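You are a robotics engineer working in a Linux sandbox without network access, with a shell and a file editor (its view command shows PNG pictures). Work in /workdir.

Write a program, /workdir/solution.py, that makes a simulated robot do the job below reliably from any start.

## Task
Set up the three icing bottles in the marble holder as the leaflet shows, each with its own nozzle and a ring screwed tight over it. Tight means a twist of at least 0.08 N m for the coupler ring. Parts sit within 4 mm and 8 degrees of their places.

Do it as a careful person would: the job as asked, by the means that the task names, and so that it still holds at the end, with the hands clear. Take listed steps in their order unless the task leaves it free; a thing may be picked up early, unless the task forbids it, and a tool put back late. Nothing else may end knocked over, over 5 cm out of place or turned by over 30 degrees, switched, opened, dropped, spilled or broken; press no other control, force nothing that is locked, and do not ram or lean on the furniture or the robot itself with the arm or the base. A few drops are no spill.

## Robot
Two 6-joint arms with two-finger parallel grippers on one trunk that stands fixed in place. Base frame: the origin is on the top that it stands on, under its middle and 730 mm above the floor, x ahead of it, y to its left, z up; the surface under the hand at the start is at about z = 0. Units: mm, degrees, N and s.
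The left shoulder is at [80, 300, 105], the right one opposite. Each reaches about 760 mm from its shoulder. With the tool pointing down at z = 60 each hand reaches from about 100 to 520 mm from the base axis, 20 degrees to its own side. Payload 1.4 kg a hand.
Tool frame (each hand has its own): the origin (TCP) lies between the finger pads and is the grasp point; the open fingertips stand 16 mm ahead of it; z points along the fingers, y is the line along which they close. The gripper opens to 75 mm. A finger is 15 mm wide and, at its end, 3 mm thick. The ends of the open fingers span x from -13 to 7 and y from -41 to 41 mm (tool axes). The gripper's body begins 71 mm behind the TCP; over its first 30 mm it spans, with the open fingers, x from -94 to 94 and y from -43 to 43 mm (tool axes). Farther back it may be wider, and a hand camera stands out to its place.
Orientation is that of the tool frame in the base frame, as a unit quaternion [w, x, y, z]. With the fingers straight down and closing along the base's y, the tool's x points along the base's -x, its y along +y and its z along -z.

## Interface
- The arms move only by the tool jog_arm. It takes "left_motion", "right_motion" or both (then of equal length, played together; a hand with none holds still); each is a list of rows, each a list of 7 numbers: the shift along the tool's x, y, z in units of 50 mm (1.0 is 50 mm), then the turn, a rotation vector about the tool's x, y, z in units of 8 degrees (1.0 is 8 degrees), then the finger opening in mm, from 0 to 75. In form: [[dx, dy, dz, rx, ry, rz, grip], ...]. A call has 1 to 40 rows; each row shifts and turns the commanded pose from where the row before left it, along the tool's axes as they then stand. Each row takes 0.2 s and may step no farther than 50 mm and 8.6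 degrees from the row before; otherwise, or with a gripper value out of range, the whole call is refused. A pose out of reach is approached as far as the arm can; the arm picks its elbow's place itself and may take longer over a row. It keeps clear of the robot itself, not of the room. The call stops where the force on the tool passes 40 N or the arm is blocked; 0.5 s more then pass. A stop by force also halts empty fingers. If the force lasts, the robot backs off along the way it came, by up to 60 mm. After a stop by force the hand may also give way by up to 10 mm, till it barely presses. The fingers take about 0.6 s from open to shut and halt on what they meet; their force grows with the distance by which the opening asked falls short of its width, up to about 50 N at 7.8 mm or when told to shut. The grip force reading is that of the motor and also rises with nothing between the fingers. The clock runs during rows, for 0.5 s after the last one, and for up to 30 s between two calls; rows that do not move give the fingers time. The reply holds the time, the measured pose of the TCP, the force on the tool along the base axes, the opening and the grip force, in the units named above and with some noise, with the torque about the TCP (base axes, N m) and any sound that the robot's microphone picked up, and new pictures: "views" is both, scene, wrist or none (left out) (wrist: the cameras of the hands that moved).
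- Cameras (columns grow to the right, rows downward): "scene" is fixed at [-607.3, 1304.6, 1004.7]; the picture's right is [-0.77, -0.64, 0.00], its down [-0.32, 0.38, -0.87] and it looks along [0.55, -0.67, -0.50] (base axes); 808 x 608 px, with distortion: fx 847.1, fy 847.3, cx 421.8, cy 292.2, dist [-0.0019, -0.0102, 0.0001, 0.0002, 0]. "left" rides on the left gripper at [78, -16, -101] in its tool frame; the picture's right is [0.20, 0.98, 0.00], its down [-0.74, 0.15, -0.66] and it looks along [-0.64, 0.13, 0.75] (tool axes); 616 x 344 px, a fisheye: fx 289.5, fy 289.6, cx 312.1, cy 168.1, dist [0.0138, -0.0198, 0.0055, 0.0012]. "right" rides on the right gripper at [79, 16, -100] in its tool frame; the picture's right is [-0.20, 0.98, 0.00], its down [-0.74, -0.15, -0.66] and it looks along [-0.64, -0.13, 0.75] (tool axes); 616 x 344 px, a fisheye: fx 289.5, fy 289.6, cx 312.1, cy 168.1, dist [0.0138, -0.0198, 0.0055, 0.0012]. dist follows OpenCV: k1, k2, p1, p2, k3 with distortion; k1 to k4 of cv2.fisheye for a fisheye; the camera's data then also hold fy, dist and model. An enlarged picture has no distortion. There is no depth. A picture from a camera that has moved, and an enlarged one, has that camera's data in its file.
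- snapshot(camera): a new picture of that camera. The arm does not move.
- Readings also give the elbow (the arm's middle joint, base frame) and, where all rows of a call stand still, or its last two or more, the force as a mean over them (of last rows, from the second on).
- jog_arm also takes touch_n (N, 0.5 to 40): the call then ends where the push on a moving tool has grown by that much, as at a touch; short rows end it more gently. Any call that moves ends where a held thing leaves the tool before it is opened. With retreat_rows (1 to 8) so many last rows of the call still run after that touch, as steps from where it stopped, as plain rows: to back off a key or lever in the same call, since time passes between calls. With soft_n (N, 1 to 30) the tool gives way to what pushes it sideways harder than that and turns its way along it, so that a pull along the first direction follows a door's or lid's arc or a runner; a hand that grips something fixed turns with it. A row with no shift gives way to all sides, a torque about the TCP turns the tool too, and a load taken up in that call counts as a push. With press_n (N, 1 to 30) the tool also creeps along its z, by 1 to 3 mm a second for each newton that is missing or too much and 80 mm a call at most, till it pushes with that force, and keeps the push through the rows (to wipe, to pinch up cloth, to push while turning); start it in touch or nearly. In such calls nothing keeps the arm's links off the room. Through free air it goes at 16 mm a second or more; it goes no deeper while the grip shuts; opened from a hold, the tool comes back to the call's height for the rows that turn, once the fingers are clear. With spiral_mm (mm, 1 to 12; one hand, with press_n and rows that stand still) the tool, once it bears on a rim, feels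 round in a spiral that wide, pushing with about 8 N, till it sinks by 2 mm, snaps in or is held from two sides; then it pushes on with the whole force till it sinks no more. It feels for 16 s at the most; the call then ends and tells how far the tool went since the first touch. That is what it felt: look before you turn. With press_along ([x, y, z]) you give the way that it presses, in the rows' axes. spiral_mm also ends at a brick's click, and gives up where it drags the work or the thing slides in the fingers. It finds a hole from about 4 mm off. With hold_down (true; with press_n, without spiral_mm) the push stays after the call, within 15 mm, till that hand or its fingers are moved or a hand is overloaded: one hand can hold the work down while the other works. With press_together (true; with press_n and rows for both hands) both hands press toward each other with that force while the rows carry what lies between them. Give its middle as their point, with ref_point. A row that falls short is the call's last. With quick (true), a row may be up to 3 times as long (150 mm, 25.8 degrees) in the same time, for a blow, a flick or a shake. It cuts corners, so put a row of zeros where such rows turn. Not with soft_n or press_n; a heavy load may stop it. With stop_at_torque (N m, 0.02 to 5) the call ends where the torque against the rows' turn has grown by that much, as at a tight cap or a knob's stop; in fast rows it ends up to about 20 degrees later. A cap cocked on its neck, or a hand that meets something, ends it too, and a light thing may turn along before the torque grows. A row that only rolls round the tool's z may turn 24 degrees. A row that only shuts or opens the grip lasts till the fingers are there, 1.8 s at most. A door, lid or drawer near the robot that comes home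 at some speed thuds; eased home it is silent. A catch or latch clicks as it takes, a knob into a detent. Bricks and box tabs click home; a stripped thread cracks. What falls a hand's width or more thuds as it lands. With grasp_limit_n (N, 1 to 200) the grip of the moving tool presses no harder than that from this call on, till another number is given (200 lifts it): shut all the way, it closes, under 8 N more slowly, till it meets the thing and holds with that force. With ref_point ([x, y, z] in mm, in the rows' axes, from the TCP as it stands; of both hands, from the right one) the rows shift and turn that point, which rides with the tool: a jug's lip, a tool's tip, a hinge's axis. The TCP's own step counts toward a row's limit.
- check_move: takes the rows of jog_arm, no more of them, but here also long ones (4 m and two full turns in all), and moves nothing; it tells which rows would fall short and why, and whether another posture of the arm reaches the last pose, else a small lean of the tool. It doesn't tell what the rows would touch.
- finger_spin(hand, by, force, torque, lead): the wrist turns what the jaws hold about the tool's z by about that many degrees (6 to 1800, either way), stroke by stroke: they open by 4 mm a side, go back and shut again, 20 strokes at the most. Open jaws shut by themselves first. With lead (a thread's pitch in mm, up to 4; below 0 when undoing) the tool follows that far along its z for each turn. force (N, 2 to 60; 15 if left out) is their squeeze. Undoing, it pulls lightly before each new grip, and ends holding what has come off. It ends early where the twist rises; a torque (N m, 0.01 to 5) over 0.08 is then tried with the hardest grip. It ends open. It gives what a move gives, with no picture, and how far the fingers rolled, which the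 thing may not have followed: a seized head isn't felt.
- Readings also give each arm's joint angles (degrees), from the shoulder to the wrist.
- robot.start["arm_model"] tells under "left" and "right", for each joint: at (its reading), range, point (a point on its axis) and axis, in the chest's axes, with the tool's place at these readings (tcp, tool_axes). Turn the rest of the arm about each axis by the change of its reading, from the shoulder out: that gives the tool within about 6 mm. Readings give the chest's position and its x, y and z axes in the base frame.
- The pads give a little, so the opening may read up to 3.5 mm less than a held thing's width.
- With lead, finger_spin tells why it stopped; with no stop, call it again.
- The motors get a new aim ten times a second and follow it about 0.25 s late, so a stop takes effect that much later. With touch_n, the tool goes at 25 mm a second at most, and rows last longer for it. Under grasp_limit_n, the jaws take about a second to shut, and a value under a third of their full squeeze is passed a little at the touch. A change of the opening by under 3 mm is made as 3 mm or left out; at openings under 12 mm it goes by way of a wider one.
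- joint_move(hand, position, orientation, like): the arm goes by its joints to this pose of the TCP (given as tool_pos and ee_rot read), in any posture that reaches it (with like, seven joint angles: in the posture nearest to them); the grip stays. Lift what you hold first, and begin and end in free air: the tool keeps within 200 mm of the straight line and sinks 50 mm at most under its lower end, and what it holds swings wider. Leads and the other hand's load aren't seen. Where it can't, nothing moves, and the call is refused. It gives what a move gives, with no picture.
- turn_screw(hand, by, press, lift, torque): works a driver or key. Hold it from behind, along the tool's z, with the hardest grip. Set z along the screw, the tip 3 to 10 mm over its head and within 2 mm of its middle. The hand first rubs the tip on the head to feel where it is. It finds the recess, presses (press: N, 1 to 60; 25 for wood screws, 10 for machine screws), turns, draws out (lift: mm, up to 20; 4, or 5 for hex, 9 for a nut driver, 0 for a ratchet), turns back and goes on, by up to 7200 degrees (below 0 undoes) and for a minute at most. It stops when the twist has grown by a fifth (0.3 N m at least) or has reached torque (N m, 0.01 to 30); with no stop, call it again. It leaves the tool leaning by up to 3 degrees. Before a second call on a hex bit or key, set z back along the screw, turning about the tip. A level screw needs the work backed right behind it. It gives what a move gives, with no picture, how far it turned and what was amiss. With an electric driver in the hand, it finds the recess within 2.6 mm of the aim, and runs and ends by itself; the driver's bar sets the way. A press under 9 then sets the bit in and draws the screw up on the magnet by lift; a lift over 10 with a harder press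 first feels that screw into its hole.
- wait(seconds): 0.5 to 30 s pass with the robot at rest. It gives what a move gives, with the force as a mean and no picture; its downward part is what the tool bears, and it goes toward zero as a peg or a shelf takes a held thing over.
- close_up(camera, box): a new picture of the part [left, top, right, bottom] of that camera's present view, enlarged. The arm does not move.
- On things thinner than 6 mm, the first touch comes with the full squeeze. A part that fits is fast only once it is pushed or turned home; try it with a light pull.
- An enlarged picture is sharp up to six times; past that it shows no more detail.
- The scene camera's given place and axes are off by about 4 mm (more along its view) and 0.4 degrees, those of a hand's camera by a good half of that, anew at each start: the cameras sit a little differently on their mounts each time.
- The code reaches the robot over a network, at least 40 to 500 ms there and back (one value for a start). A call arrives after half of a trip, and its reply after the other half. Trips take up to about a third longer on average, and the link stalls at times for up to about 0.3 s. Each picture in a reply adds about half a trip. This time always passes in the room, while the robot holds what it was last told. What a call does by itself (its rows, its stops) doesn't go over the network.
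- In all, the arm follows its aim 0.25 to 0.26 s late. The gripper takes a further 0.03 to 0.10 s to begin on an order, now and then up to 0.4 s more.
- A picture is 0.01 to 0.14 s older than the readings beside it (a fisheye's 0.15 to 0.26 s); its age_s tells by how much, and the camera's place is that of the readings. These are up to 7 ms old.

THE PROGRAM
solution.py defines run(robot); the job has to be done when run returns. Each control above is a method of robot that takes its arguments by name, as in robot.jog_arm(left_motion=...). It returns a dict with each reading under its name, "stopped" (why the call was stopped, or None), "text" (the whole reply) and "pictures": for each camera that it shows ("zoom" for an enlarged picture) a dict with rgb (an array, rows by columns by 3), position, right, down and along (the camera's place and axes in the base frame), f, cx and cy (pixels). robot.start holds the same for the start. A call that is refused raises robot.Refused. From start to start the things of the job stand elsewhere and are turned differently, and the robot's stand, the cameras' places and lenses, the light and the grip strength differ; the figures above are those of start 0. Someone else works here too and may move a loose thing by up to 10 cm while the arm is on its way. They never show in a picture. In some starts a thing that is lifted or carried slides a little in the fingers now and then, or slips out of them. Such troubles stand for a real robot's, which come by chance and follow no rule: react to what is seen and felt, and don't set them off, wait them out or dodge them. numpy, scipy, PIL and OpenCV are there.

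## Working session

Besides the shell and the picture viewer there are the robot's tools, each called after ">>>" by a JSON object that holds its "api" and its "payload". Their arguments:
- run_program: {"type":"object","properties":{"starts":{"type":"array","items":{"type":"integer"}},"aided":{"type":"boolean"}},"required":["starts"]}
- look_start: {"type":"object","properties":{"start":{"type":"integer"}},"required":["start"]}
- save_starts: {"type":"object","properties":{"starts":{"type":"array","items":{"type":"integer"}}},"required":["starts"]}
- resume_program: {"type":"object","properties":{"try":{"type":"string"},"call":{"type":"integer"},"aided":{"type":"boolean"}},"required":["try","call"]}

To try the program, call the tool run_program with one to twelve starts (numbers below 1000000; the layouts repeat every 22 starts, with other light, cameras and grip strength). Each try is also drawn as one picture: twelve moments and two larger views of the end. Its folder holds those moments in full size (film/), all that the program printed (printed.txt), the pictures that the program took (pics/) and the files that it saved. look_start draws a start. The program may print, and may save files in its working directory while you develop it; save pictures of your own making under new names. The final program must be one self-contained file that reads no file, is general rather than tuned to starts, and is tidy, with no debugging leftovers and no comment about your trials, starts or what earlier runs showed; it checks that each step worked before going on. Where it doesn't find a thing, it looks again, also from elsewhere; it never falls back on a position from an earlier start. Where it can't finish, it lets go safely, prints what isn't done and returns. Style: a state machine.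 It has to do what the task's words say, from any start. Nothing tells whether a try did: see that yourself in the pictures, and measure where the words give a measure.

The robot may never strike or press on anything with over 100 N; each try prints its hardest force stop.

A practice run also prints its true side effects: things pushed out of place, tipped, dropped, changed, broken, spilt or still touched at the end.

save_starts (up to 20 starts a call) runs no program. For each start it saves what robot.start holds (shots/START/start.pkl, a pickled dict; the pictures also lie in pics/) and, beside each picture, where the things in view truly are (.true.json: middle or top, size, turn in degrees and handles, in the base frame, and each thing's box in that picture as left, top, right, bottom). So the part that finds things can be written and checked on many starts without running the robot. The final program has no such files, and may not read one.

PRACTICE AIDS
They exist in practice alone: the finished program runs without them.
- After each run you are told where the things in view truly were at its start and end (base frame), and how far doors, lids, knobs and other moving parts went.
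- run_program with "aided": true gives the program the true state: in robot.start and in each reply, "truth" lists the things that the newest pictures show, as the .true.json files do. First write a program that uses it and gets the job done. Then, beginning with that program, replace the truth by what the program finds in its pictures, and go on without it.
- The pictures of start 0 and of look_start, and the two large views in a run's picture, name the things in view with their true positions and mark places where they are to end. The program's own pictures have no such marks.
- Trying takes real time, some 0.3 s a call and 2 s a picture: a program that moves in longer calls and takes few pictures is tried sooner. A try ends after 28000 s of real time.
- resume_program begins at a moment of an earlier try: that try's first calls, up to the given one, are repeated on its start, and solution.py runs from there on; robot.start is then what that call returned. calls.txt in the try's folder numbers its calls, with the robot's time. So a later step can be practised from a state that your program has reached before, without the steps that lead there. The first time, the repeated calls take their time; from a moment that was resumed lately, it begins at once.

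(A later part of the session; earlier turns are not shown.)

```bash
cd /workdir && cat src/p3_vision.py src/p4_kinematics.py
```

```text
# -------------------------------------------------------------------------------- vision

MAP_CELL = 3.0
MAP_XY = np.stack(np.meshgrid(np.arange(-200, 930, MAP_CELL), np.arange(-870, 870, MAP_CELL),
                              indexing="ij"), -1)


def sample(image, pixels):
    """Bilinear lookup; pixels outside the picture give zero."""
    grid = pixels.astype(np.float32).reshape(len(pixels), -1, 2)
    return cv2.remap(image, grid, None, cv2.INTER_LINEAR).reshape(pixels.shape[:-1] + image.shape[2:])


def blur(image, sigma):
    return cv2.GaussianBlur(image.astype(np.float32), (0, 0), sigma)


def reported_pose(picture):
    axes = np.c_[picture["right"], picture["down"], picture["along"]]
    return frame(picture["position"], Rotation.from_matrix(axes).as_matrix())


class View:
    """A picture, the camera it was taken by, and the robot's own parts that may be in it."""

    def __init__(self, camera, picture, lens=np.eye(4), scale=1.0):
        self.camera, self.lens = camera, lens
        self.locate(camera.pose)
        self.focal = np.array([picture["f"], picture.get("fy", picture["f"])]) * scale
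        self.centre = (np.array([picture["cx"], picture["cy"]]) + .5) * scale - .5
        self.fisheye = picture.get("model") == "fisheye"
        self.distortion = picture.get("dist", np.zeros(4))
        self.rgb = blur(cv2.resize(np.asarray(picture["rgb"]), None, fx=scale, fy=scale,
                                   interpolation=cv2.INTER_AREA), 0.7)
        self.size = np.array(self.rgb.shape[1::-1])
        self.log = np.log(self.rgb + 20)
        self.slopes, self.masks = {}, {}

    def locate(self, camera_pose, shapes=(), balls=np.zeros((0, 4))):
        self.pose = camera_pose @ self.lens
        self.eye, self.shapes, self.balls = self.pose[:3, 3], list(shapes), balls

    def project(self, points):
        local = (points - self.eye) @ self.pose[:3, :3]
        radius, k = np.hypot(local[..., 0], local[..., 1]) + 1e-9, self.distortion
        if self.fisheye:
            t = np.minimum(np.arctan2(radius, local[..., 2]), 1.5)
            t = t * (1 + t**2 * (k[0] + t**2 * (k[1] + t**2 * (k[2] + t**2 * k[3]))))
        else:
            t = np.minimum(radius / np.maximum(local[..., 2], 1e-6), 4)
            square = np.minimum(t**2, 1)
            t = t * (1 + square * (k[0] + square * k[1]))
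        return self.centre + self.focal * local[..., :2] * (t / radius)[..., None]

    def pixel_size(self, point):
        return norm(point - self.eye) / self.focal[0]

    def resolves(self, shape, point):
        return shape.radius > 14 * self.pixel_size(point)

    def within(self, pixels, border=4):
        inside = ((pixels >= border) & (pixels < self.size - border)).all(-1)
        return inside & (not self.fisheye or norm(pixels - self.centre, axis=-1) < .5 * self.size[0])

    def sees(self, points, others):
        """Which points are in the picture and hidden by neither the robot nor the other things."""
        clear = self.within(self.project(points))
        for shape, pose in self.shapes + others:
            clear &= ~shape.hides(pose, self.eye, points, 1.0)
        rays, to_balls = unit(points - self.eye), self.balls[:, :3] - self.eye
        along = np.clip(rays @ to_balls.T, 0, norm(points - self.eye, axis=1)[:, None])
        gap = norm(rays[:, None] * along[..., None] - to_balls, axis=-1)
        return clear & (gap > self.balls[:, 3]).all(1)

    def edge_strength(self, pixels, normals, contrast, sigma):
        """How well the picture shows an edge of the given direction and contrast at the pixels."""
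        if sigma not in self.slopes:
            smooth = blur(self.log, sigma) if sigma else self.log
            self.slopes[sigma] = [cv2.Sobel(smooth, cv2.CV_32F, *way) * (1 + sigma / 2) / 8
                                  for way in ((1, 0), (0, 1))]
        right, down = (sample(slope, pixels) for slope in self.slopes[sigma])
        nx, ny = normals.astype(np.float32).T[..., None, None]
        across, along = right * nx + down * ny, down * nx - right * ny
        expected = -np.einsum("nsc,nc->ns", across, contrast.astype(np.float32))
        total, sideways = (np.einsum("nsc,nsc->ns", v, v) for v in (across, along))
        unexpected = np.where(contrast.any(1), .25, .8)[:, None] * np.sqrt(total)
        return np.maximum(expected, unexpected) * (total / (total + 2 * sideways + 1e-9))**2

    def mask(self, paint):
        """Where the picture shows a paint, or the table.  Hues are taken against the table's."""
        if not self.masks:
            red, green, blue = np.moveaxis(np.log(self.rgb + 8), -1, 0)
            warm, leafy, light = red - blue, green - (red + blue) / 2, (red + green + blue) / 3
            bluish = (warm < -.15) & (light > 3.9) & (np.abs(leafy) < .18)
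            if bluish.mean() > .02:
                warm, leafy, light = (c - np.median(c[bluish]) for c in (warm, leafy, light))
            else:
                warm, light = warm + .4, light - np.median(light)
            plain = cv2.medianBlur(self.rgb.astype(np.uint8), 21).astype(np.float32)
            grey = (warm > .2) & (warm < .8) & (np.abs(leafy + .04) < .13)
            self.masks = {
                "table": (np.abs(warm) < .2) & (np.abs(leafy) < .07) & (light > -.7),
                "pink": (leafy < -.19) & (warm > .4),
                "yellow": (warm > .9) & (leafy > .05) & (red > green - .1),
                "green": (leafy > .16) & (green > red + .12),
                "black": light < -.8,
                "white": grey & (light > -.25),
                "marble": grey,
                "silver": (warm < .75) & (np.abs(leafy) < .15) & (light > -.9) & (light < .6)
                & ~(grey & (light > .2)),
                "detail": np.clip(norm(self.log - np.log(plain + 20), axis=-1) * 4 - .2, 0, 1)}
            self.masks.update(gold=self.masks["yellow"], paper=~self.masks["table"])
        return self.masks[paint].astype(np.float32)

    def plan(self, image, z):
        """The image laid out on the table's map, as if all it shows were at this height."""
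        points = np.dstack([MAP_XY, np.full(MAP_XY.shape[:2], float(z))])
        pixels = self.project(points)
        return sample(image, pixels) * (self.within(pixels) & (unit(self.eye - points)[..., 2] > .2))

    def uncovered(self, others):
        """An image that is 0 on the robot and on the other things, and 1 elsewhere."""
        image = np.ones(self.rgb.shape[:2], np.float32)
        ball = unit(corners(*[(-1, -.4, .4, 1)] * 3))
        bodies = [row[:3] + row[3] * ball for row in self.balls if norm(row[:3] - self.eye) > row[3]]
        bodies += [apply(pose, solid.points + 4 * unit(solid.points - solid.points.mean(0)))
                   for shape, pose in self.shapes + others for solid in shape.solids]
        for points in bodies:
            if (unit(points - self.eye) @ self.pose[:3, 2]).mean() > .25:
                cv2.fillConvexPoly(image, cv2.convexHull(self.project(points).astype(np.int32)), 0)
        return image


@dataclass
class Sighting:
    pose: np.ndarray
    match: float = 0.0      # share of the outline in view that lies on edges of the picture
    shown: float = 0.0      # share of the outline that is in view
    information: np.ndarray = None
    paint: float = 0.0      # share of the thing that shows its colour


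class Outline:
    """A shape's visible outline at a pose, in a view."""

    def __init__(self, view, shape, pose, others, most=400):
        edges = shape.outline(apply(inv(pose), view.eye))
        clear = view.sees(apply(pose, edges[:, 0]), others)
        edges = edges[clear][::clear.sum() // most + 1]
        self.shown, self.count, self.contrast = clear.mean(), len(edges), edges[:, 5]
        points = apply(pose, edges[:, 0])
        self.pixels = view.project(points)
        shift = np.stack([view.project(points + .01 * axis) - self.pixels for axis in np.eye(3)], -1) * 100
        along, outward = (np.einsum("npk,nk->np", shift, edges[:, k] @ pose[:3, :3].T) for k in (1, 2))
        self.weight = np.minimum(norm(along, axis=1) * view.pixel_size(pose[:3, 3]), 1)
        self.normals = unit(along[:, ::-1] * (1, -1))
        self.normals *= np.where((self.normals * outward).sum(1) < 0, -1, 1)[:, None]
        # How each pixel moves with a small step of the pose.
        self.motion = np.concatenate([shift, np.cross((points - pose[:3, 3])[:, None], shift)], -1)

    def across(self, distances):
        return self.pixels[:, None] + self.normals[:, None] * distances[..., None]

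    def match(self, strength):
        return self.weight @ np.tanh(strength / .02) / self.weight.sum()


def rough_poses(view, shape, guess, spread, others, keep):
    """Slides the outline over the picture, for a number of poses drawn around the guess."""
    outline = Outline(view, shape, guess, others, 90)
    if outline.count < 8:
        return []
    slide = outline.motion.mean(0)
    scatter = slide @ spread @ slide.T + np.eye(2)
    gain = spread @ slide.T @ inv(scatter)
    reach = min(2.5 * np.sqrt(np.linalg.eigvalsh(scatter)[-1]), 120)
    step = max(2, int(np.ceil(reach / 18)))
    ticks = np.arange(-(reach // step), reach // step + 1) * step
    shifts = np.stack(np.meshgrid(ticks, ticks), -1).reshape(-1, 2)
    unlikely = ((shifts @ inv(scatter)) * shifts).sum(1)
    shifts, unlikely = shifts[unlikely < 8], unlikely[unlikely < 8]
    draws = np.random.default_rng(0).multivariate_normal(np.zeros(6), spread, 40)
    draws = np.vstack([np.zeros(6), draws - draws @ slide.T @ gain.T])
    change = np.einsum("np,npk,dk->dn", outline.normals, outline.motion, draws)
    tried, found = [], []
    for draw, moved in zip(draws, change):
        if any(np.std(moved - other) < .55 * step for other in tried):
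            continue
        tried.append(moved)
        variant = Outline(view, shape, nudged(guess, draw), others, 90)
        if variant.count >= 8:
            strength = view.edge_strength(variant.pixels[:, None] + shifts, variant.normals,
                                          variant.contrast, .6 * step)
            score = variant.match(strength / 2) - .008 * unlikely
            found.append((score.max(), nudged(guess, draw + gain @ shifts[score.argmax()])))
    return [pose for _, pose in sorted(found, key=lambda item: -item[0])[:keep]]


def refine(view, shape, pose, guess, spread, others):
    """Pulls the outline onto the picture's edges, with the guess as a prior."""
    prior, window = inv(spread), np.arange(-2.5, 2.6, .5)
    for reach in (5, 4, 3, 2, 2, 1.5, 1.5):
        outline = Outline(view, shape, pose, others)
        if outline.count < 8:
            return Sighting(guess)
        steps = np.arange(-2 * reach, 2 * reach + .1, .5)
        strength = view.edge_strength(outline.across(steps), outline.normals, outline.contrast, 0)
        best = (strength * np.exp(-.5 * (steps / reach)**2)).argmax(1)
        miss = steps[best]
        for _ in range(2):
            colours = sample(view.rgb, outline.across(miss[:, None] + window))
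            jump = (colours[:, 8] - colours[:, 2])[:, None]
            slope = np.maximum((np.diff(colours, axis=1) * jump).sum(-1), 0)**2 + 1e-9
            miss = miss + slope @ (window[1:] - .25) / slope.sum(1)
        weight = outline.weight * np.tanh(strength[np.arange(len(best)), best] / .02)**2
        weight = 2 * weight / (1 + (miss / (.35 * reach))**2)
        rows = np.einsum("np,npk->nk", outline.normals, outline.motion)
        # Blur can move all edges outward or inward alike; that says nothing of the pose.
        weighted = rows.T * weight - np.outer(rows.T @ weight, weight) / (weight.sum() + 8)
        information = weighted @ rows
        pull = weighted @ miss - prior @ offset(pose, guess)
        pose = nudged(pose, np.linalg.solve(information + prior, pull))
    on_edge = strength[np.arange(len(best)), best] * (np.abs(miss) < 1.3)
    return Sighting(pose, outline.match(on_edge), outline.shown, information)


def measure(view, shape, guess, spread, others=(), keep=3):
    """The pose near the guess at which the shape's outline fits the view best."""
    others = list(others)
    fits = [refine(view, shape, pose, guess, spread, others)
            for pose in rough_poses(view, shape, guess, spread, others, keep)]
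    return max(fits, key=lambda fit: fit.match, default=Sighting(guess))


def paint_share(view, shape, pose, others):
    """How much of the shape's main solid shows its paint."""
    main, *rest = shape.solids
    points = .8 * shape.edges[shape.owner == 0, 0][::3] + .2 * main.points.mean(0)
    for solid in rest:
        points = points[~solid.hides(apply(inv(pose), view.eye), points, 0)]
    points = apply(pose, points)[view.sees(apply(pose, points), others)]
    return sample(view.mask(main.paint), view.project(points)).mean() if len(points) > 8 else 1.0


def peaks(plan, size, floor, most):
    """Places on the map where a patch of about this size stands out, the strongest first."""
    sigma = size / MAP_CELL / 3
    relief = blur(plan, sigma) - blur(plan, 2.5 * sigma)
    window = np.ones((2 * int(2 * sigma) + 1,) * 2, np.uint8)
    top = (relief == cv2.dilate(relief, window)) & (relief > floor)
    return MAP_XY[top][np.argsort(-relief[top])[:most]]


def spot_poses(view, shape, slack):
    """Poses on the table at which the shape's coloured spots fall on such spots of the view."""
    model = np.array([complex(*point[:2]) for _, point in shape.spots])
    seen = [peaks(view.plan(view.mask(paint), point[2]), 18, .08, 14) @ (1, 1j)
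            for paint, point in shape.spots]
    found = {}
    for i, j in itertools.combinations(range(len(model)), 2):
        for a, b in itertools.product(seen[i], seen[j]):
            spin = (b - a) / (model[j] - model[i])
            if abs(abs(spin) - 1) * abs(model[j] - model[i]) > slack:
                continue
            expected = a + spin * (model - model[i])
            nearest = np.array([min(places, key=lambda p: abs(p - at), default=np.inf)
                                for places, at in zip(seen, expected)])
            hit = np.abs(nearest - expected) < slack
            ours, theirs = model[hit], nearest[hit]
            angle = np.angle(np.vdot(ours - ours.mean(), theirs - theirs.mean()))
            origins = theirs - ours * np.exp(1j * angle)
            if 2 * hit.sum() >= len(model):
                pose = frame((origins.mean().real, origins.mean().imag, 0), turn(2, angle))
                found[tuple(theirs)] = (origins.std() / slack - hit.sum(), pose)
    return [pose for _, pose in sorted(found.values(), key=lambda item: item[0])[:4]]


# ---------------------------------------------------------------------------- kinematics

SIDES = {"left": 1, "right": -1}
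JOINT_AXES = (2, 1, 1, 1, 2, 0)
LINKS = np.array([(20, 0, 105), (0, 0, 264), (245, 0, 60), (74, 0, 0), (0, 0, 0), (166.3, 0, -44)])
FLANGE = np.array([(0, 0, 1), (0, 1, 0), (-1, 0, 0)], float)
JOINTS_LOW = np.array([-140, -70, -61, -85, -82, -113]) * DEG
JOINTS_HIGH = np.array([140, 110, 80, 85, 82, 113]) * DEG
DRAWN_IN = np.array([0, -30, 0, 80, 0, 0]) * DEG
PINCH = np.array([-1.0, 0, 8])      # where the pads meet a part, in the tool frame
WIDE_OPEN = 75.0

# The robot as balls (x, y, z, radius): links in their own frames, the hand in the tool frame.
UPPER_ARM_BALLS = np.linspace((0, 0, 0, 42), (0, 0, 264, 42), 7)
FOREARM_BALLS = np.linspace((40, 0, 55, 38), (215, 0, 60, 31), 6)
WRIST_BALLS = np.array([(0, 0, 0, 38), (40, 0, 10, 34), (85, 0, 0, 34), (74, 0, 65, 40)])
PALM_BALLS = np.array([(-44, 0, z, 33) for z in (-110, -135)]
                      + [(x, y, -80, 17) for x in (-80, -44, -8) for y in (-30, 0, 30)])
CAMERA_BALLS = np.array([(85, -18, -111, 18), (60, -15, -116, 9), (38, -12, -119, 8), (14, -9, -122, 8)])
FINGER_BALLS = np.array([(x, y, z, radius) for y, z, radius, xs in (
    (1.5, 13, 3, (3.5, -3)), (2.5, 2, 4, (3, -13)), (4, -11, 5, (2, -12, -25)),
    (7, -25, 7, (0, -20, -40)), (11, -42, 10, (-3, -30, -58)), (13, -60, 12, (-5, -32, -58, -84)))
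    for x in xs])
MAST_BALLS = np.vstack([np.linspace((0, 0, 70, 32), (-165, 0, 546, 32), 14),
                        [(0, 0, 20, 56), (-163, 0, 610, 35), (-130, 0, 670, 75)]])


def foot(side):
    return np.array([60.0, 300.0 * side, 0])


def parked(side):
    return np.r_[30 * DEG * side, DRAWN_IN[1:]]


def camera_mount(side):
    right, along = np.array([.2024 * side, .9793, 0]), np.array([-.6432, .1333 * side, .754])
    return frame((78.3, -16.2 * side, -101), np.c_[right, np.cross(along, right), along])


def joints_of(side, degrees):
    """The six joint angles used here, from the seven that the robot reads."""
    a = np.asarray(degrees, float)
    return np.array([-side * a[0], a[1], a[3] - 90, a[4], side * (a[5] - 90), -side * a[6]]) * DEG


def link_poses(side, joints):
    """The poses of the six links and, last, of the tool."""
    place, rot, poses = foot(side), np.eye(3), []
    for k, axis in enumerate(JOINT_AXES):
        rot = rot @ turn(axis, joints[..., k])
        poses.append(frame(place, rot))
        place = place + rot @ LINKS[k]
    return poses + [frame(place, rot @ FLANGE)]


def tool_pose(side, joints):
    return link_poses(side, joints)[-1]


def solve_joints(side, pose):
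    """Inverse kinematics with the elbow up; NaN where the pose is out of reach."""
    rot = pose[..., :3, :3] @ FLANGE.T
    wrist = pose[..., :3, 3] - rot @ LINKS[5] - foot(side) - LINKS[0, 2] * UP
    yaw = np.arctan2(wrist[..., 1], wrist[..., 0])
    rest = turn(2, -yaw) @ rot
    swing = np.arcsin(np.clip(rest[..., 1, 0], -1, 1))
    pitch = (np.arctan2(-rest[..., 2, 0], rest[..., 0, 0]) + np.pi / 2) % (2 * np.pi) - np.pi / 2
    roll = np.arctan2(-rest[..., 1, 2], rest[..., 1, 1])
    out = np.hypot(wrist[..., 0], wrist[..., 1]) - LINKS[0, 0] - LINKS[3, 0] * np.cos(pitch)
    rise = wrist[..., 2] + LINKS[3, 0] * np.sin(pitch)
    upper, fore = norm(LINKS[1:3], axis=1)
    cosine = (out**2 + rise**2 - upper**2 - fore**2) / (2 * upper * fore)
    bend = np.arccos(np.where(np.abs(cosine) <= 1, cosine, np.nan))
    shoulder = np.arctan2(out, rise) - np.arctan2(fore * np.sin(bend), upper + fore * np.cos(bend))
    elbow = bend + np.arctan2(LINKS[2, 2], LINKS[2, 0]) - np.pi / 2
    return np.stack([yaw, shoulder, elbow, pitch - shoulder - elbow, swing, roll], -1)


def hand_balls(side, gap):
    fingers = [(FINGER_BALLS + (0, gap / 2, 0, 0)) * (1, way, 1, 1) for way in (1, -1)]
    return np.vstack([PALM_BALLS, CAMERA_BALLS * (1, side, 1, 1)] + fingers)


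def place_balls(pose, balls):
    centres = balls[:, :3] @ np.swapaxes(pose[..., :3, :3], -1, -2) + pose[..., None, :3, 3]
    return np.concatenate([centres, np.broadcast_to(balls[:, 3:], centres.shape[:-1] + (1,))], -1)


def link_balls(poses):
    return np.concatenate([place_balls(pose, balls) for pose, balls in
                           zip(poses[1:], (UPPER_ARM_BALLS, FOREARM_BALLS, WRIST_BALLS))], -2)


def arm_balls(side, joints, gap):
    poses = link_poses(side, joints)
    return np.vstack([link_balls(poses), place_balls(poses[-1], hand_balls(side, gap))])
```

```bash
cd /workdir && cat src/p5_belief.py src/p6_arm.py
```

```text
# -------------------------------------------------------------------------------- belief

class Belief:
    """A Kalman filter over all that is known by sight: things, cameras and joint errors."""

    def __init__(self):
        self.unknowns, self.spread = [], np.zeros((0, 0))

    def update(self, levers, spread, surprise, information):
        """Takes in a pose that was fitted with this spread as its prior."""
        reach = self.spread @ levers.T
        steps = reach @ np.linalg.solve(spread, surprise)
        gained = reach @ np.linalg.solve(np.eye(6) + information @ spread, information) @ reach.T
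        self.spread -= (gained + gained.T) / 2
        for unknown in self.unknowns:
            value, step = unknown.value, steps[unknown.slot]
            unknown.value = nudged(value, step) if value.ndim == 2 else value + step


class Unknown:
    """Six numbers of the belief: a pose, or an angle for each joint."""

    def __init__(self, belief, value, spread):
        self.belief, self.slot = belief, slice(len(belief.spread), len(belief.spread) + 6)
        belief.unknowns.append(self)
        belief.spread = np.pad(belief.spread, (0, 6))
        self.reset(value, spread)

    def reset(self, value, spread, keep=0.0):
        self.value = value
        self.belief.spread[self.slot] *= keep
        self.belief.spread[:, self.slot] *= keep
        self.belief.spread[self.slot, self.slot] += spread


class Body(Unknown):
    """A pose in the base frame, or in the tool frame of the arm that carries it."""

    def __init__(self, belief, value, spread, carrier=None):
        super().__init__(belief, value, spread)
        self.carrier = carrier

    @property
    def pose(self):
        return self.carrier.pose @ self.value if self.carrier else self.value

    def levers(self, point):
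        """How a frame that rides on this body at the point moves with each number of the belief."""
        rows = np.zeros((6, len(self.belief.spread)))
        axes = self.carrier.pose[:3, :3] if self.carrier else np.eye(3)
        swing = np.cross(axes.T, point - self.pose[:3, 3]).T
        rows[:, self.slot] = np.block([[axes, swing], [np.zeros((3, 3)), axes]])
        if self.carrier:
            links = link_poses(self.carrier.side, self.carrier.joints)
            rows[:, self.carrier.zero.slot] = rows[:, self.carrier.play.slot] = np.transpose(
                [np.r_[np.cross(link[:3, k], point - link[:3, 3]), link[:3, k]]
                 for link, k in zip(links, JOINT_AXES)])
        return rows


class Thing(Body):
    def __init__(self, belief, name, shape):
        super().__init__(belief, frame(), doubt(1, 1))
        self.name, self.kind, self.shape = name, name.split()[-1], shape
        self.found = False
        self.pocket = None      # the colour of the pocket that it is set up in

    def put(self, value, spread, carrier=None):
        self.reset(value, spread)
        self.carrier, self.found = carrier, True


# ---------------------------------------------------------------------------------- arms

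class Setback(Exception):
    """A step did not go as it should."""


class Arm:
    """One arm.  Its joints and poses are the true ones: the readings, corrected by sight."""

    def __init__(self, robot, name, belief):
        self.robot, self.name, self.side = robot, name, SIDES[name]
        self.zero = Unknown(belief, np.zeros(6), np.diag(np.repeat([1.2, 2.2], 3) * DEG)**2)
        self.play = Unknown(belief, np.zeros(6), np.zeros((6, 6)))
        self.camera = Body(belief, camera_mount(self.side), doubt(2, .3), self)
        self.read(robot.start)
        self.aim, self.grip, self.last_look = self.reading, WIDE_OPEN, self.reading
        self.viewpoints = []
        # Friction holds each joint back by its drag; its aim is also off by a steady bias.
        self.drag, self.bias = np.array([.2, .55, .4, .3, .35, .3]) * DEG, np.zeros(6)

    def read(self, reply):
        self.reply = reply
        rot = Rotation.from_quat(np.roll(self.sensed("ee_rot"), -1)).as_matrix()
        steady = solve_joints(self.side, frame(self.sensed("tool_pos"), rot))
        noisy = joints_of(self.side, self.sensed("joint angles"))
        self.reading = steady if (np.abs(steady - noisy) < 2 * DEG).all() else noisy

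    def sensed(self, what):
        return self.reply[f"{self.name}_{what}"]

    @property
    def gap(self):
        return self.sensed("finger_gap")

    @property
    def error(self):
        return self.zero.value + self.play.value

    @property
    def joints(self):
        return self.reading + self.error

    @property
    def pose(self):
        return tool_pose(self.side, self.joints)

    def forget_play(self):
        """What sag and backlash did at the last look holds less the farther the arm has gone."""
        keep = .9 * np.exp(-norm(self.reading - self.last_look) / (60 * DEG))
        self.play.reset(keep * self.play.value, np.eye(6) * (1 - keep**2) * (.3 * DEG)**2, keep)
        self.last_look = self.reading

    def solve(self, poses, pivots, most, step=4 * DEG):
        """Joints for tool poses, and how far the hand has to lean out about the pivots for them."""
        joints, leans = np.full((len(poses), 6), np.nan), np.full(len(poses), np.inf)
        axes = unit(np.cross(pivots - foot(self.side), UP))
        for angle in np.arange(0, most + 1e-6, step):
            todo = np.flatnonzero(np.isinf(leans))
            if not len(todo):
                break
            rot = Rotation.from_rotvec(axes[todo] * angle).as_matrix()
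            tried = solve_joints(self.side, frame(pivots[todo], rot) @ frame(-pivots[todo]) @ poses[todo])
            fits = ((tried - self.error > JOINTS_LOW) & (tried - self.error < JOINTS_HIGH)).all(1)
            joints[todo[fits]], leans[todo[fits]] = tried[fits], angle
        return joints, leans

    def jog(self, aims, **options):
        """Sends the motors through these aims, one row each.  Returns why it stopped, if it did."""
        for first in range(0, len(aims), 40):
            part = aims[first:first + 40]
            poses = tool_pose(self.side, np.vstack([self.aim, part]))
            steps = inv(poses[:-1]) @ poses[1:]
            spins = Rotation.from_matrix(steps[:, :3, :3]).as_rotvec()
            rows = np.c_[steps[:, :3, 3] / 50, spins / (8 * DEG), np.full(len(part), self.grip)]
            self.read(self.robot.jog_arm(**{f"{self.name}_motion": rows.tolist()}, **options))
            if self.reply["stopped"]:
                self.aim = self.reading
                return self.reply["stopped"]
            self.aim = part[-1]
        return None

    def paced(self, path, pace):
        """Points along a path of joints, at most the pace (mm) and a like turn apart."""
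        fine = np.vstack([np.linspace(a, b, 20) for a, b in zip(path, path[1:])])
        poses = tool_pose(self.side, fine)
        steps = inv(poses[:-1]) @ poses[1:]
        spins = Rotation.from_matrix(steps[:, :3, :3]).magnitude()
        rows = np.r_[0, np.cumsum(np.maximum(norm(steps[:, :3, 3], axis=1), 260 * spins))] / pace
        ticks = np.linspace(0, rows[-1], int(rows[-1]) + 2)[1:]
        return np.transpose([np.interp(ticks, rows, angles) for angles in fine.T])

    def follow(self, path, pace, **options):
        """Goes through the joint positions, aiming ahead of each joint by its drag."""
        points = self.paced(np.vstack([self.joints, path]), pace) - self.error
        lead, aims = np.clip(self.aim - self.bias - self.reading, -self.drag, self.drag), [self.aim]
        for before, point in zip(np.vstack([self.reading, points]), points):
            lead = np.clip(lead + 10 * (point - before), -self.drag, self.drag)
            aims.extend(self.paced([aims[-1], point + self.bias + lead], 38))
        stopped = self.jog(aims[1:] + [aims[-1], points[-1] + self.bias], **options)
        self.lead, self.short = lead, points[-1] - self.reading
        return stopped

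    def travel(self, path, pace=32):
        """Follows a path through free air, and learns the friction from where it ends."""
        stopped = self.follow(path, pace)
        if stopped:
            raise Setback(f"the {self.name} arm was stopped: {stopped}")
        short = np.clip(self.short, -DEG, DEG)
        self.bias = self.bias + .45 * short
        self.drag = np.clip(self.drag + .15 * short * self.lead / self.drag, .1 * DEG, 1.5 * DEG)

    def line(self, target, pivot=PINCH):
        """Joint positions that take a point of the tool straight to where it is at the target."""
        start = self.pose @ frame(pivot)
        step = offset(target @ frame(pivot), start)
        poses = np.array([nudged(start, step * share) for share in np.linspace(0, 1, 7)[1:]])
        joints, leans = self.solve(poses @ frame(-pivot), poses[:, :3, 3], 35 * DEG, .5 * DEG)
        if np.isinf(leans).any():
            raise Setback(f"the {self.name} arm does not reach its place")
        return joints

    def settle(self, target, pivot=PINCH, within=1.2):
        """Goes straight to the target and corrects until the pivot is within so many mm."""
        for _ in range(5):
            self.travel(self.line(target, pivot), 12)
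            if norm(apply(self.pose, pivot) - apply(target, pivot)) < within:
                break

    def set_grip(self, opening, force=200):
        self.grip = opening
        self.jog([self.aim] * 4, grasp_limit_n=force)
```

```bash
cd /workdir && cat src/p7_planning.py src/p8_world.py
```

```text
# ------------------------------------------------------------------------------ planning

MARGIN = 18.0           # clearance kept on the way
AMPLE = 40.0            # clearance beyond this makes no difference
TRAVEL_HEIGHT = 130.0   # the hand and its load pass over anything that may stand on the table
SET_DOWN_COST = 6.0
ENTRY = {"bottle": 42.0, "nozzle": 22.0, "ring": 58.0}      # a part enters its seat from this high
SYMMETRY = {"bottle": 4, "nozzle": 24, "ring": 24}
FIXTURES = [block for side in SIDES.values() for block in (
    Block.upright(38, 102, 0, 12, at=foot(side)[:2]), Block.post(48, 0, 110, foot(side)[:2]))]
FIXTURES.append(Block.post(52, 0, 70))


@dataclass
class Grip:
    pose: np.ndarray    # of the tool, in the part's frame
    width: float
    opening: float
    force: float
    cost: float


def grip_pose(height, tilt, around=0.0):
    """Pads level, at this height on the part's axis; with a tilt the camera dips under the hand."""
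    return frame(height * UP, turn(2, around) @ turn(1, np.pi / 2 - tilt) @ FLANGE) @ frame(-PINCH)


def grips(height, width, opening, force, tilts, arounds=(0,), cost=0.0):
    return [Grip(grip_pose(height, tilt * DEG, around * DEG), width, opening, force,
                 cost + ((tilt - 15) / 35)**2) for tilt in tilts for around in arounds]


TILTS = (-30, -20, -10, 0, 10, 20, 30, 38, 44, 49)
GRIPS = {"bottle": grips(70, 42, 70, 20, TILTS + (55, 60))
         + grips(98, 26.5, 70, 20, (40, 50, 60, 68, 74, 79), range(0, 90, 15), 2),
         "nozzle": grips(14, 25, 48, 12, TILTS),
         "ring": grips(14, 36.5, 58, 12, TILTS)}
SCREW_GRIPS = grips(12, 36.5, 52, 15, range(0, 90, 8))


class Room:
    """The free space of one arm, with its fingers so far open and perhaps with a load."""

    def __init__(self, arm, blocks, gap, load=None):
        self.arm, self.blocks = arm, blocks + FIXTURES
        self.balls = np.vstack([arm_balls(-arm.side, parked(-arm.side), WIDE_OPEN), MAST_BALLS])
        self.hand = hand_balls(arm.side, gap)
        if load:
            box = np.linspace(load.shape.points.min(0), load.shape.points.max(0), 3).T
            self.hand = np.vstack([self.hand, np.c_[apply(load.value, corners(*box)), np.ones(27)]])

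    def clearance(self, joints):
        """For each row of joints, the least distance to the table, things and the robot itself."""
        poses = link_poses(self.arm.side, joints)
        links, hand = link_balls(poses), place_balls(poses[-1], self.hand)
        balls = np.concatenate([links[:, 3:], hand], 1)
        points, radii = balls[..., :3].reshape(-1, 3), balls[..., 3].ravel()
        # Fingertips and loads are meant to come close to the table.
        free = np.minimum(points[:, 2] + 14 * (radii < 5), AMPLE + radii)
        tree = cKDTree(points, balanced_tree=False, compact_nodes=False)
        for block in self.blocks:
            near = tree.query_ball_point(block.pose[:3, 3], norm(block.half) + 2 * AMPLE)
            free[near] = np.minimum(free[near], block.distance(points[near]))
        for ball in self.balls:
            near = tree.query_ball_point(ball[:3], ball[3] + 2 * AMPLE)
            free[near] = np.minimum(free[near], norm(points[near] - ball[:3], axis=1) - ball[3] - 8)
        upper, bulky = links[:, :len(UPPER_ARM_BALLS), None], hand[:, None, self.hand[:, 3] > 11]
        own = norm(upper[..., :3] - bulky[..., :3], axis=-1) - upper[..., 3] - bulky[..., 3]
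        return np.minimum((free - radii).reshape(balls.shape[:2]).min(1), own.min((1, 2)))

    def height(self, joints):
        hand = place_balls(tool_pose(self.arm.side, joints), self.hand)
        return (hand[..., 2] - hand[..., 3]).min(-1)

    def passable(self, start, end, height=-np.inf):
        line = np.linspace(start, end, int(np.abs(end - start).max() / (2 * DEG)) + 3)
        if self.height(line).min() < height:
            return False
        free = self.clearance(line)
        return free.min() >= min(MARGIN, free[0] - 2, free[-1] - 2)

    def exits(self, joints):
        """Ways up from these joints into free air, each with its cost; the last ones draw the arm in."""
        pose = tool_pose(self.arm.side, joints)
        inward = unit((foot(self.arm.side) - pose[:3, 3]) * (1, 1, 0))
        shifts = np.array([rise * UP + pull * inward for rise in (0, 30, 60, 90, 130, 180)
                           for pull in (0, .6 * rise, 1.5 * rise, -.6 * rise)][3:])
        raised, leans = self.arm.solve(frame(shifts) @ pose, apply(pose, PINCH) + shifts, 60 * DEG)
        raised[0], leans[0] = joints, 0
        ways = [(cost, [stop]) for cost, stop in zip(norm(shifts, axis=1) + 4 * leans / DEG, raised)
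                if np.isfinite(cost) and self.passable(joints, stop)]
        drawn_in = np.r_[joints[0], DRAWN_IN[1:]]
        farther = next(([(500 + cost, [stop, drawn_in])] for cost, (stop,) in ways[::-1]
                        if self.passable(stop, drawn_in)), [])
        return [way for way in ways + farther if self.clearance(way[1][-1][None])[0] > MARGIN]

    def route(self, goal):
        """Joint positions that lead from where the arm is up, over and down to the goal."""
        pairs = sorted(itertools.product(self.exits(self.arm.joints), self.exits(goal)),
                       key=lambda pair: pair[0][0] + pair[1][0])
        for detour in ([], [DRAWN_IN]):
            for (_, rising), (_, sinking) in pairs:
                stops = [rising[-1], *detour, sinking[-1]]
                if all(self.passable(a, b, TRAVEL_HEIGHT) for a, b in zip(stops, stops[1:])):
                    return rising + detour + sinking[::-1] + [goal]
        raise Setback(f"the {self.arm.name} arm has no free way")

    def rate(self, poses, pivots, most):
        """Joints for tool poses, and costs for leaning, strained joints and tight room."""
        joints, leans = self.arm.solve(poses, pivots, most)
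        costs, fine = np.full(len(poses), np.inf), np.isfinite(leans)
        if fine.any():
            free = self.clearance(joints[fine])
            spare = np.minimum(joints[fine] - JOINTS_LOW, JOINTS_HIGH - joints[fine])
            strain = (np.clip(1 - spare / (10 * DEG), 0, 1)**2).sum(1) + joints[fine, 4:]**2 @ (.3, .1)
            tight = np.where(free > 3, (np.maximum(18 - free, 0) / 6)**2, np.inf)
            costs[fine] = strain + tight + 8 * (leans[fine] / (most + 1e-6))**2
        return joints, costs


@dataclass
class Visit:
    """A way to bring a hand to a part's place."""
    cost: float
    arm: Arm
    grip: Grip
    spin: np.ndarray    # the turn by which the part's symmetry is used
    way: np.ndarray     # from the place to where the hand comes in

    def tool(self, part_pose, share=0.0):
        return frame(share * self.way) @ part_pose @ self.spin @ self.grip.pose


def visits(room, pose, choices, symmetry, entry=None):
    """For each grip, all visits to a part: to set it down from the entry's height, or else to
    come at it with it in the camera's view and lift it."""
    spins = turned(2, np.arange(symmetry) * 2 * np.pi / symmetry)
    tools = np.array([pose @ spins @ grip.pose for grip in choices]).reshape(-1, 4, 4)
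    pivots = tools[:, :3, 3] + tools[:, :3, :3] @ PINCH
    if entry:
        pivots[:], ways = pose[:3, 3], np.tile(entry * UP, (len(tools), 1))
        stations = [(0 * ways, 12), (ways / 2, 20), (ways, 24)]
    else:
        dipped = tools[:, 2:3, 0] < 0
        ways = unit(UP - 4 * tools[:, :3, 2] * dipped)
        ways *= np.clip((TRAVEL_HEIGHT + 10 - pivots[:, 2:]) / np.maximum(ways[:, 2:], .1), 70, 130)
        stations = [(0 * ways, 0), (0 * ways + 40 * UP, 28), (.4 * ways, 20), (ways, 28)]
    costs = np.zeros(len(tools))
    for shifts, most in stations:
        alive = np.flatnonzero(np.isfinite(costs))
        rated = room.rate(frame(shifts[alive]) @ tools[alive], (pivots + shifts)[alive], most * DEG)[1]
        costs[alive] = np.hypot(costs[alive], rated)
    return [[Visit(costs[k] + grip.cost, room.arm, grip, spin, ways[k])
             for k, spin in enumerate(spins, index * symmetry)] for index, grip in enumerate(choices)]


def cheapest(options):
    return min(options, key=lambda option: option.cost)


@dataclass
class Transfer:
    cost: float
    part: Thing
    pick: Visit
    place: Visit
    target: np.ndarray
    pocket: str = None      # none where the part is only set down on the table


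def plan_transfer(world, part, pocket):
    """The first move of the cheapest way to a part's seat, if need be by way of the table."""
    choices = GRIPS[part.kind]
    rooms = [world.room(arm, choices[0].opening, [part] + world.stack(pocket)) for arm in world.arms]

    def best_visits(pose, entry=None):
        return [cheapest(options) for room in rooms
                for options in visits(room, pose, choices, SYMMETRY[part.kind], entry)]

    def link(picks, places, target, further=0.0, into=None):
        return cheapest([Transfer(pick.cost + place.cost + further, part, pick, place, target, into)
                         for pick, place in zip(picks, places)
                         if not into or pick.grip.width == choices[0].width])

    seat = world.seat(part.kind, pocket)
    here, there = best_visits(part.pose), best_visits(seat, ENTRY[part.kind])
    options = [link(here, there, seat, into=pocket)]
    if options[0].cost > cheapest(here).cost + cheapest(there).cost + SET_DOWN_COST:
        spots = [(spot, best_visits(spot, 30), best_visits(spot)) for spot in world.free_spots(part)]
        to_go = [link(picks, there, seat, into=pocket).cost for _, _, picks in spots]
        to_go = [min([cost] + [link(picks, places, spot, rest + SET_DOWN_COST).cost
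                               for (spot, places, _), rest in zip(spots, to_go)])
                 for (_, _, picks), cost in zip(spots, to_go)]
        options += [link(here, places, spot, rest + SET_DOWN_COST)
                    for (spot, places, _), rest in zip(spots, to_go)]
    return cheapest(options)


@dataclass
class Strokes:
    """The hand comes in by the visit and swings about the ring from back to forth, clockwise."""
    cost: float
    visit: Visit
    back: float
    forth: float


def plan_strokes(world, ring):
    count, options = 48, []
    for arm in world.arms:
        room = world.room(arm, SCREW_GRIPS[0].opening, world.stack(ring.pocket))
        for around in visits(room, ring.pose, SCREW_GRIPS, count):
            tools = np.array([visit.tool(frame(-4 * UP) @ ring.pose) for visit in around])
            joints, costs = room.rate(tools, tools[:, :3, 3], 0)
            costs = np.maximum(costs, room.rate(frame(7 * UP) @ tools, tools[:, :3, 3], 0)[1])
            smooth = np.abs(joints - np.roll(joints, 1, axis=0)).max(1) < 25 * DEG
            for index, visit in enumerate(around):
                fine = np.roll(smooth & (costs < 1.5 * costs.min() + 1.5), -index)
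                back = np.cumprod(fine[:10]).sum() - 1
                forth = np.cumprod(fine[:-10:-1]).sum()
                if fine[0] and back + forth:
                    options.append(Strokes(visit.cost + 30 / (back + forth), visit,
                                           back * 2 * np.pi / count, -forth * 2 * np.pi / count))
    if not options or np.isinf(cheapest(options).cost):
        raise Setback(f"no hand can turn the ring on the {ring.pocket} bottle")
    return cheapest(options)


def viewpoint(world, arm, points, distance, facing=UP):
    """Joints, in free air and unlike earlier ones, from which the hand's camera sees the points best."""
    joints = world.random.uniform((-120, -35, -55, 20, -45, -70), (120, 55, 40, 82, 45, 70), (6000, 6)) * DEG
    cameras = tool_pose(arm.side, joints) @ arm.camera.value
    rays = points - cameras[:, None, :3, 3]
    right, down, along = np.moveaxis(unit(rays) @ cameras[:, :3, :3], -1, 0)
    # The fingers fill the lower middle of the picture.
    in_view = (along > .62) & (down > -.5) & (down < .3 * np.abs(right) - .14)
    worth = in_view * np.clip(-unit(rays) @ facing, 0, .7) * np.exp(-np.log(norm(rays, axis=-1) / distance)**2)
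    score = worth.mean(1)
    for earlier in arm.viewpoints:
        score *= np.tanh(norm(joints - earlier, axis=1) / (45 * DEG))
    best = np.argsort(-score)[:600]
    room = world.room(arm, WIDE_OPEN)
    safe = (room.height(joints[best]) > TRAVEL_HEIGHT + 15) & (room.clearance(joints[best]) > AMPLE - 5)
    return (score[best[safe][0]], joints[best[safe][0]]) if safe.any() else (0.0, None)


# --------------------------------------------------------------------------------- world

GOOD_MATCH, SURE_MATCH, GOOD_PAINT, ENOUGH_SHOWN = .5, .62, .4, .25


def on_table(mm, degrees):
    return doubt((mm, mm, .3), (.2, .2, degrees))


class World:
    """The arms, the things of the job, and what the cameras tell of them."""

    def __init__(self, robot):
        self.robot, self.belief, self.random = robot, Belief(), np.random.default_rng(0)
        self.arms = [Arm(robot, name, self.belief) for name in SIDES]
        self.pictures = robot.start["pictures"]
        self.scene = Body(self.belief, reported_pose(self.pictures["scene"]), doubt(5, .45))
        self.holder = Thing(self.belief, "holder", HOLDER)
        self.leaflet = Thing(self.belief, "leaflet", LEAFLET)
        self.parts = [Thing(self.belief, name, shape) for name, shape in (
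            [(f"{paint} bottle", shape) for paint, shape in BOTTLES.items()] + [("ring", RING)] * 3
            + [(f"{paint} nozzle", shape) for paint, shape in sorted(NOZZLES.items())])]
        self.things = [self.holder, self.leaflet] + self.parts
        self.table = np.zeros(MAP_XY.shape[:2], bool)       # where bare table has been seen
        self.searched = np.zeros(MAP_XY.shape[:2])          # how well each place has been looked at
        self.probe = Thing(self.belief, "probe", RING)      # stands in for a thing to try a pose

    def stack(self, pocket):
        return [part for part in self.parts if pocket and part.pocket == pocket]

    def seat(self, kind, pocket):
        """Where a part rests in a pocket; for a ring, before it is screwed down."""
        floor = self.holder.pose @ frame((POCKET_X[pocket], POCKET_Y, POCKET_FLOOR))
        bottle = next((part.pose for part in self.stack(pocket) if part.kind == "bottle"), floor)
        return floor if kind == "bottle" else bottle @ frame(SEAT_HEIGHT[kind] * UP)

    def others(self, *left_out):
        return [(thing.shape, thing.pose) for thing in self.things
                if thing.found and thing not in left_out]

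    def blocks(self, *left_out):
        return [block.moved(pose) for shape, pose in self.others(*left_out) for block in shape.blocks]

    def room(self, arm, gap, left_out=()):
        """An arm's free space while the other arm is parked."""
        load = next((part for part in self.parts if part.carrier is arm and part not in left_out), None)
        return Room(arm, self.blocks(load, *left_out), gap, load)

    def free_spots(self, part):
        """Roomy places on the table, handy for one arm, the other or both, to set a part down."""
        bare = blur(self.table, 8)[::5, ::5] > .85
        points = np.c_[MAP_XY[::5, ::5][bare], np.zeros(bare.sum())]
        free = np.min([block.distance(points + 5 * UP) for block in self.blocks(part) + FIXTURES], 0)
        spots = []
        for sides in ((1,), (-1,), (1, -1)):
            score = np.where(free > 50, 1.5 * np.minimum(free, 110), -np.inf)
            score -= np.mean([np.abs(norm(points - foot(side), axis=1) - 380) for side in sides], 0)
            for _ in range(3):
                if np.isfinite(score).any():
                    spot = points[score.argmax()]
                    score[norm(points - spot, axis=1) < 90] = -np.inf
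                    x, y, _ = spot - foot(sides[0])
                    spots += [frame(spot, turn(2, np.arctan2(y, x) + angle * DEG))
                              for angle in ((0, 30, 60) if part.kind == "bottle" else (0,))]
        return spots

    # ---- pictures

    def locate(self, view):
        """Brings a view's pose, and the robot in it, up to date with the belief."""
        shapes, balls = [], [MAST_BALLS]
        for arm in self.arms:
            if view.camera is arm.camera:
                shapes += [(shape, arm.pose @ frame((0, way * arm.gap / 2, 0)))
                           for way, shape in FINGERS.items()] + [(PALM, arm.pose)]
            else:
                balls.append(arm_balls(arm.side, arm.joints, arm.gap))
        view.locate(view.camera.pose, shapes, np.vstack(balls))
        return view

    def hand_view(self, arm):
        arm.jog([arm.aim], views="wrist")
        arm.forget_play()
        return self.locate(View(arm.camera, arm.reply["pictures"][arm.name]))

    def scene_view(self):
        return self.locate(View(self.scene, self.robot.snapshot(camera="scene")["pictures"]["scene"]))

    def close_view(self, point, radius):
        """The scene camera's enlarged picture of what is around a point, if it has that in view."""
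        whole = View(self.scene, self.pictures["scene"])
        middle = whole.project(point)
        if not whole.within(middle):
            return None
        half = whole.size * np.clip(radius / whole.pixel_size(point) / whole.size[1], 1 / 12, .49)
        middle = np.clip(middle, half, whole.size - 1 - half)
        box = np.r_[middle - half, middle + half].astype(int).tolist()
        picture = self.robot.close_up(camera="scene", box=box)["pictures"]["zoom"]
        lens = inv(reported_pose(self.pictures["scene"])) @ reported_pose(picture)
        scale = min(1, norm(point - whole.eye) / picture["f"] / .6)
        return self.locate(View(self.scene, picture, lens, scale))

    # ---- measuring

    def prior(self, view, thing):
        """How the thing's pose in the view depends on the belief, and how unsure that pose is."""
        point = thing.pose[:3, 3]
        levers = thing.levers(point) - view.camera.levers(point)
        blur_mm = (6 if thing.shape is LEAFLET else .3) + .5 * view.pixel_size(point)
        floor = doubt(blur_mm, blur_mm / thing.shape.radius / DEG)
        return levers, levers @ self.belief.spread @ levers.T + floor

    def sight(self, view, thing, others):
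        sighting = measure(view, thing.shape, thing.pose, self.prior(view, thing)[1], others)
        sighting.paint = paint_share(view, thing.shape, sighting.pose, others)
        return sighting

    def accept(self, view, thing, sighting):
        surprise = offset(sighting.pose, thing.pose)
        self.belief.update(*self.prior(view, thing), surprise, sighting.information)
        self.locate(view)

    def observe(self, view, thing):
        """Measures a thing where it should be.  Says whether it is there; None if it can't show."""
        if not view.resolves(thing.shape, thing.pose[:3, 3]):
            return None
        sighting = self.sight(view, thing, self.others(thing))
        if sighting.shown < ENOUGH_SHOWN:
            return None
        if sighting.match < GOOD_MATCH or sighting.paint < GOOD_PAINT:
            return False
        self.accept(view, thing, sighting)
        return True

    def find_mount(self, view, arm):
        """Learns how the camera sits on the hand from where it shows the open fingers."""
        self.probe.shape = OPEN_FINGERS
        self.probe.put(frame(), doubt(.1, .1), arm)
        view.locate(arm.camera.pose)
        sighting = self.sight(view, self.probe, [(PALM, arm.pose)])
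        if sighting.match > GOOD_MATCH:
            self.accept(view, self.probe, sighting)
        self.locate(view)

    def guesses(self, view, thing):
        """Poses on the table at which the view shows something of the thing's colour and size."""
        if thing.shape.spots:
            return spot_poses(view, thing.shape, 14)
        solid = thing.shape.solids[0]
        cue = view.mask("detail" if solid.paint == "silver" else solid.paint)
        plan = view.plan(cue * view.uncovered(self.others(thing)), solid.points[:, 2].mean())
        places = np.pad(peaks(plan, np.ptp(solid.points[:, 0]), .05, 60), ((0, 0), (0, 1)))
        return [frame(place) for place in places[self.possible(places, thing)]
                if view.resolves(thing.shape, place)][:6]

    def possible(self, places, *left_out):
        """Which places on the table are within reach and not taken."""
        near = np.min([norm(places - foot(arm.side), axis=-1) for arm in self.arms], 0) < 800
        free = np.min([block.distance(places + 5 * UP) for block in self.blocks(*left_out) + FIXTURES], 0)
        return near & (free > 4)

    def discover(self, view, thing):
        """Looks over the whole view for a thing whose place is not known."""
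        spread, found = on_table(10, 26 if thing.kind == "bottle" else 3), []
        self.probe.shape = thing.shape
        for guess in self.guesses(view, thing):
            self.probe.put(guess, spread)
            sighting = self.sight(view, self.probe, self.others(thing))
            if sighting.shown > .45 and sighting.match > SURE_MATCH and sighting.paint > GOOD_PAINT:
                found.append((guess, sighting))
        if found:
            guess, sighting = max(found, key=lambda item: item[1].match * item[1].shown**.2)
            thing.put(guess, spread)
            self.accept(view, thing, sighting)
        return bool(found)

    def study(self, view):
        """Checks all known things in a view and looks for the others.  Returns what it saw."""
        verdicts = {thing: self.observe(view, thing) for thing in self.things if thing.found}
        for thing in self.things:
            if not thing.found or (verdicts[thing] is False and not thing.pocket and not thing.carrier):
                verdicts[thing] = self.discover(view, thing)
        clear = view.uncovered(self.others())
        self.table |= view.plan(clear * view.mask("table"), 0) > .5
        distance = norm(np.dstack([MAP_XY, 0 * self.table]) - view.eye, axis=-1)
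        self.searched += view.plan(clear, 0) * np.clip(2 - distance / view.focal[0], 0, 1)
        return verdicts

    def unsearched(self, around, spread):
        """Some places where a missing thing may be: near the table seen so far, and little looked at."""
        places = np.dstack([MAP_XY, 0 * self.table])[::5, ::5]
        weight = np.exp(-2 * self.searched[::5, ::5]) * np.minimum(blur(self.table[::5, ::5], 4), .3)**2
        weight = (weight + 1e-6) * self.possible(places)
        weight *= np.exp(-norm(places - around, axis=-1) / spread)
        return self.random.choice(places.reshape(-1, 3), 80, p=weight.ravel() / weight.sum())
```

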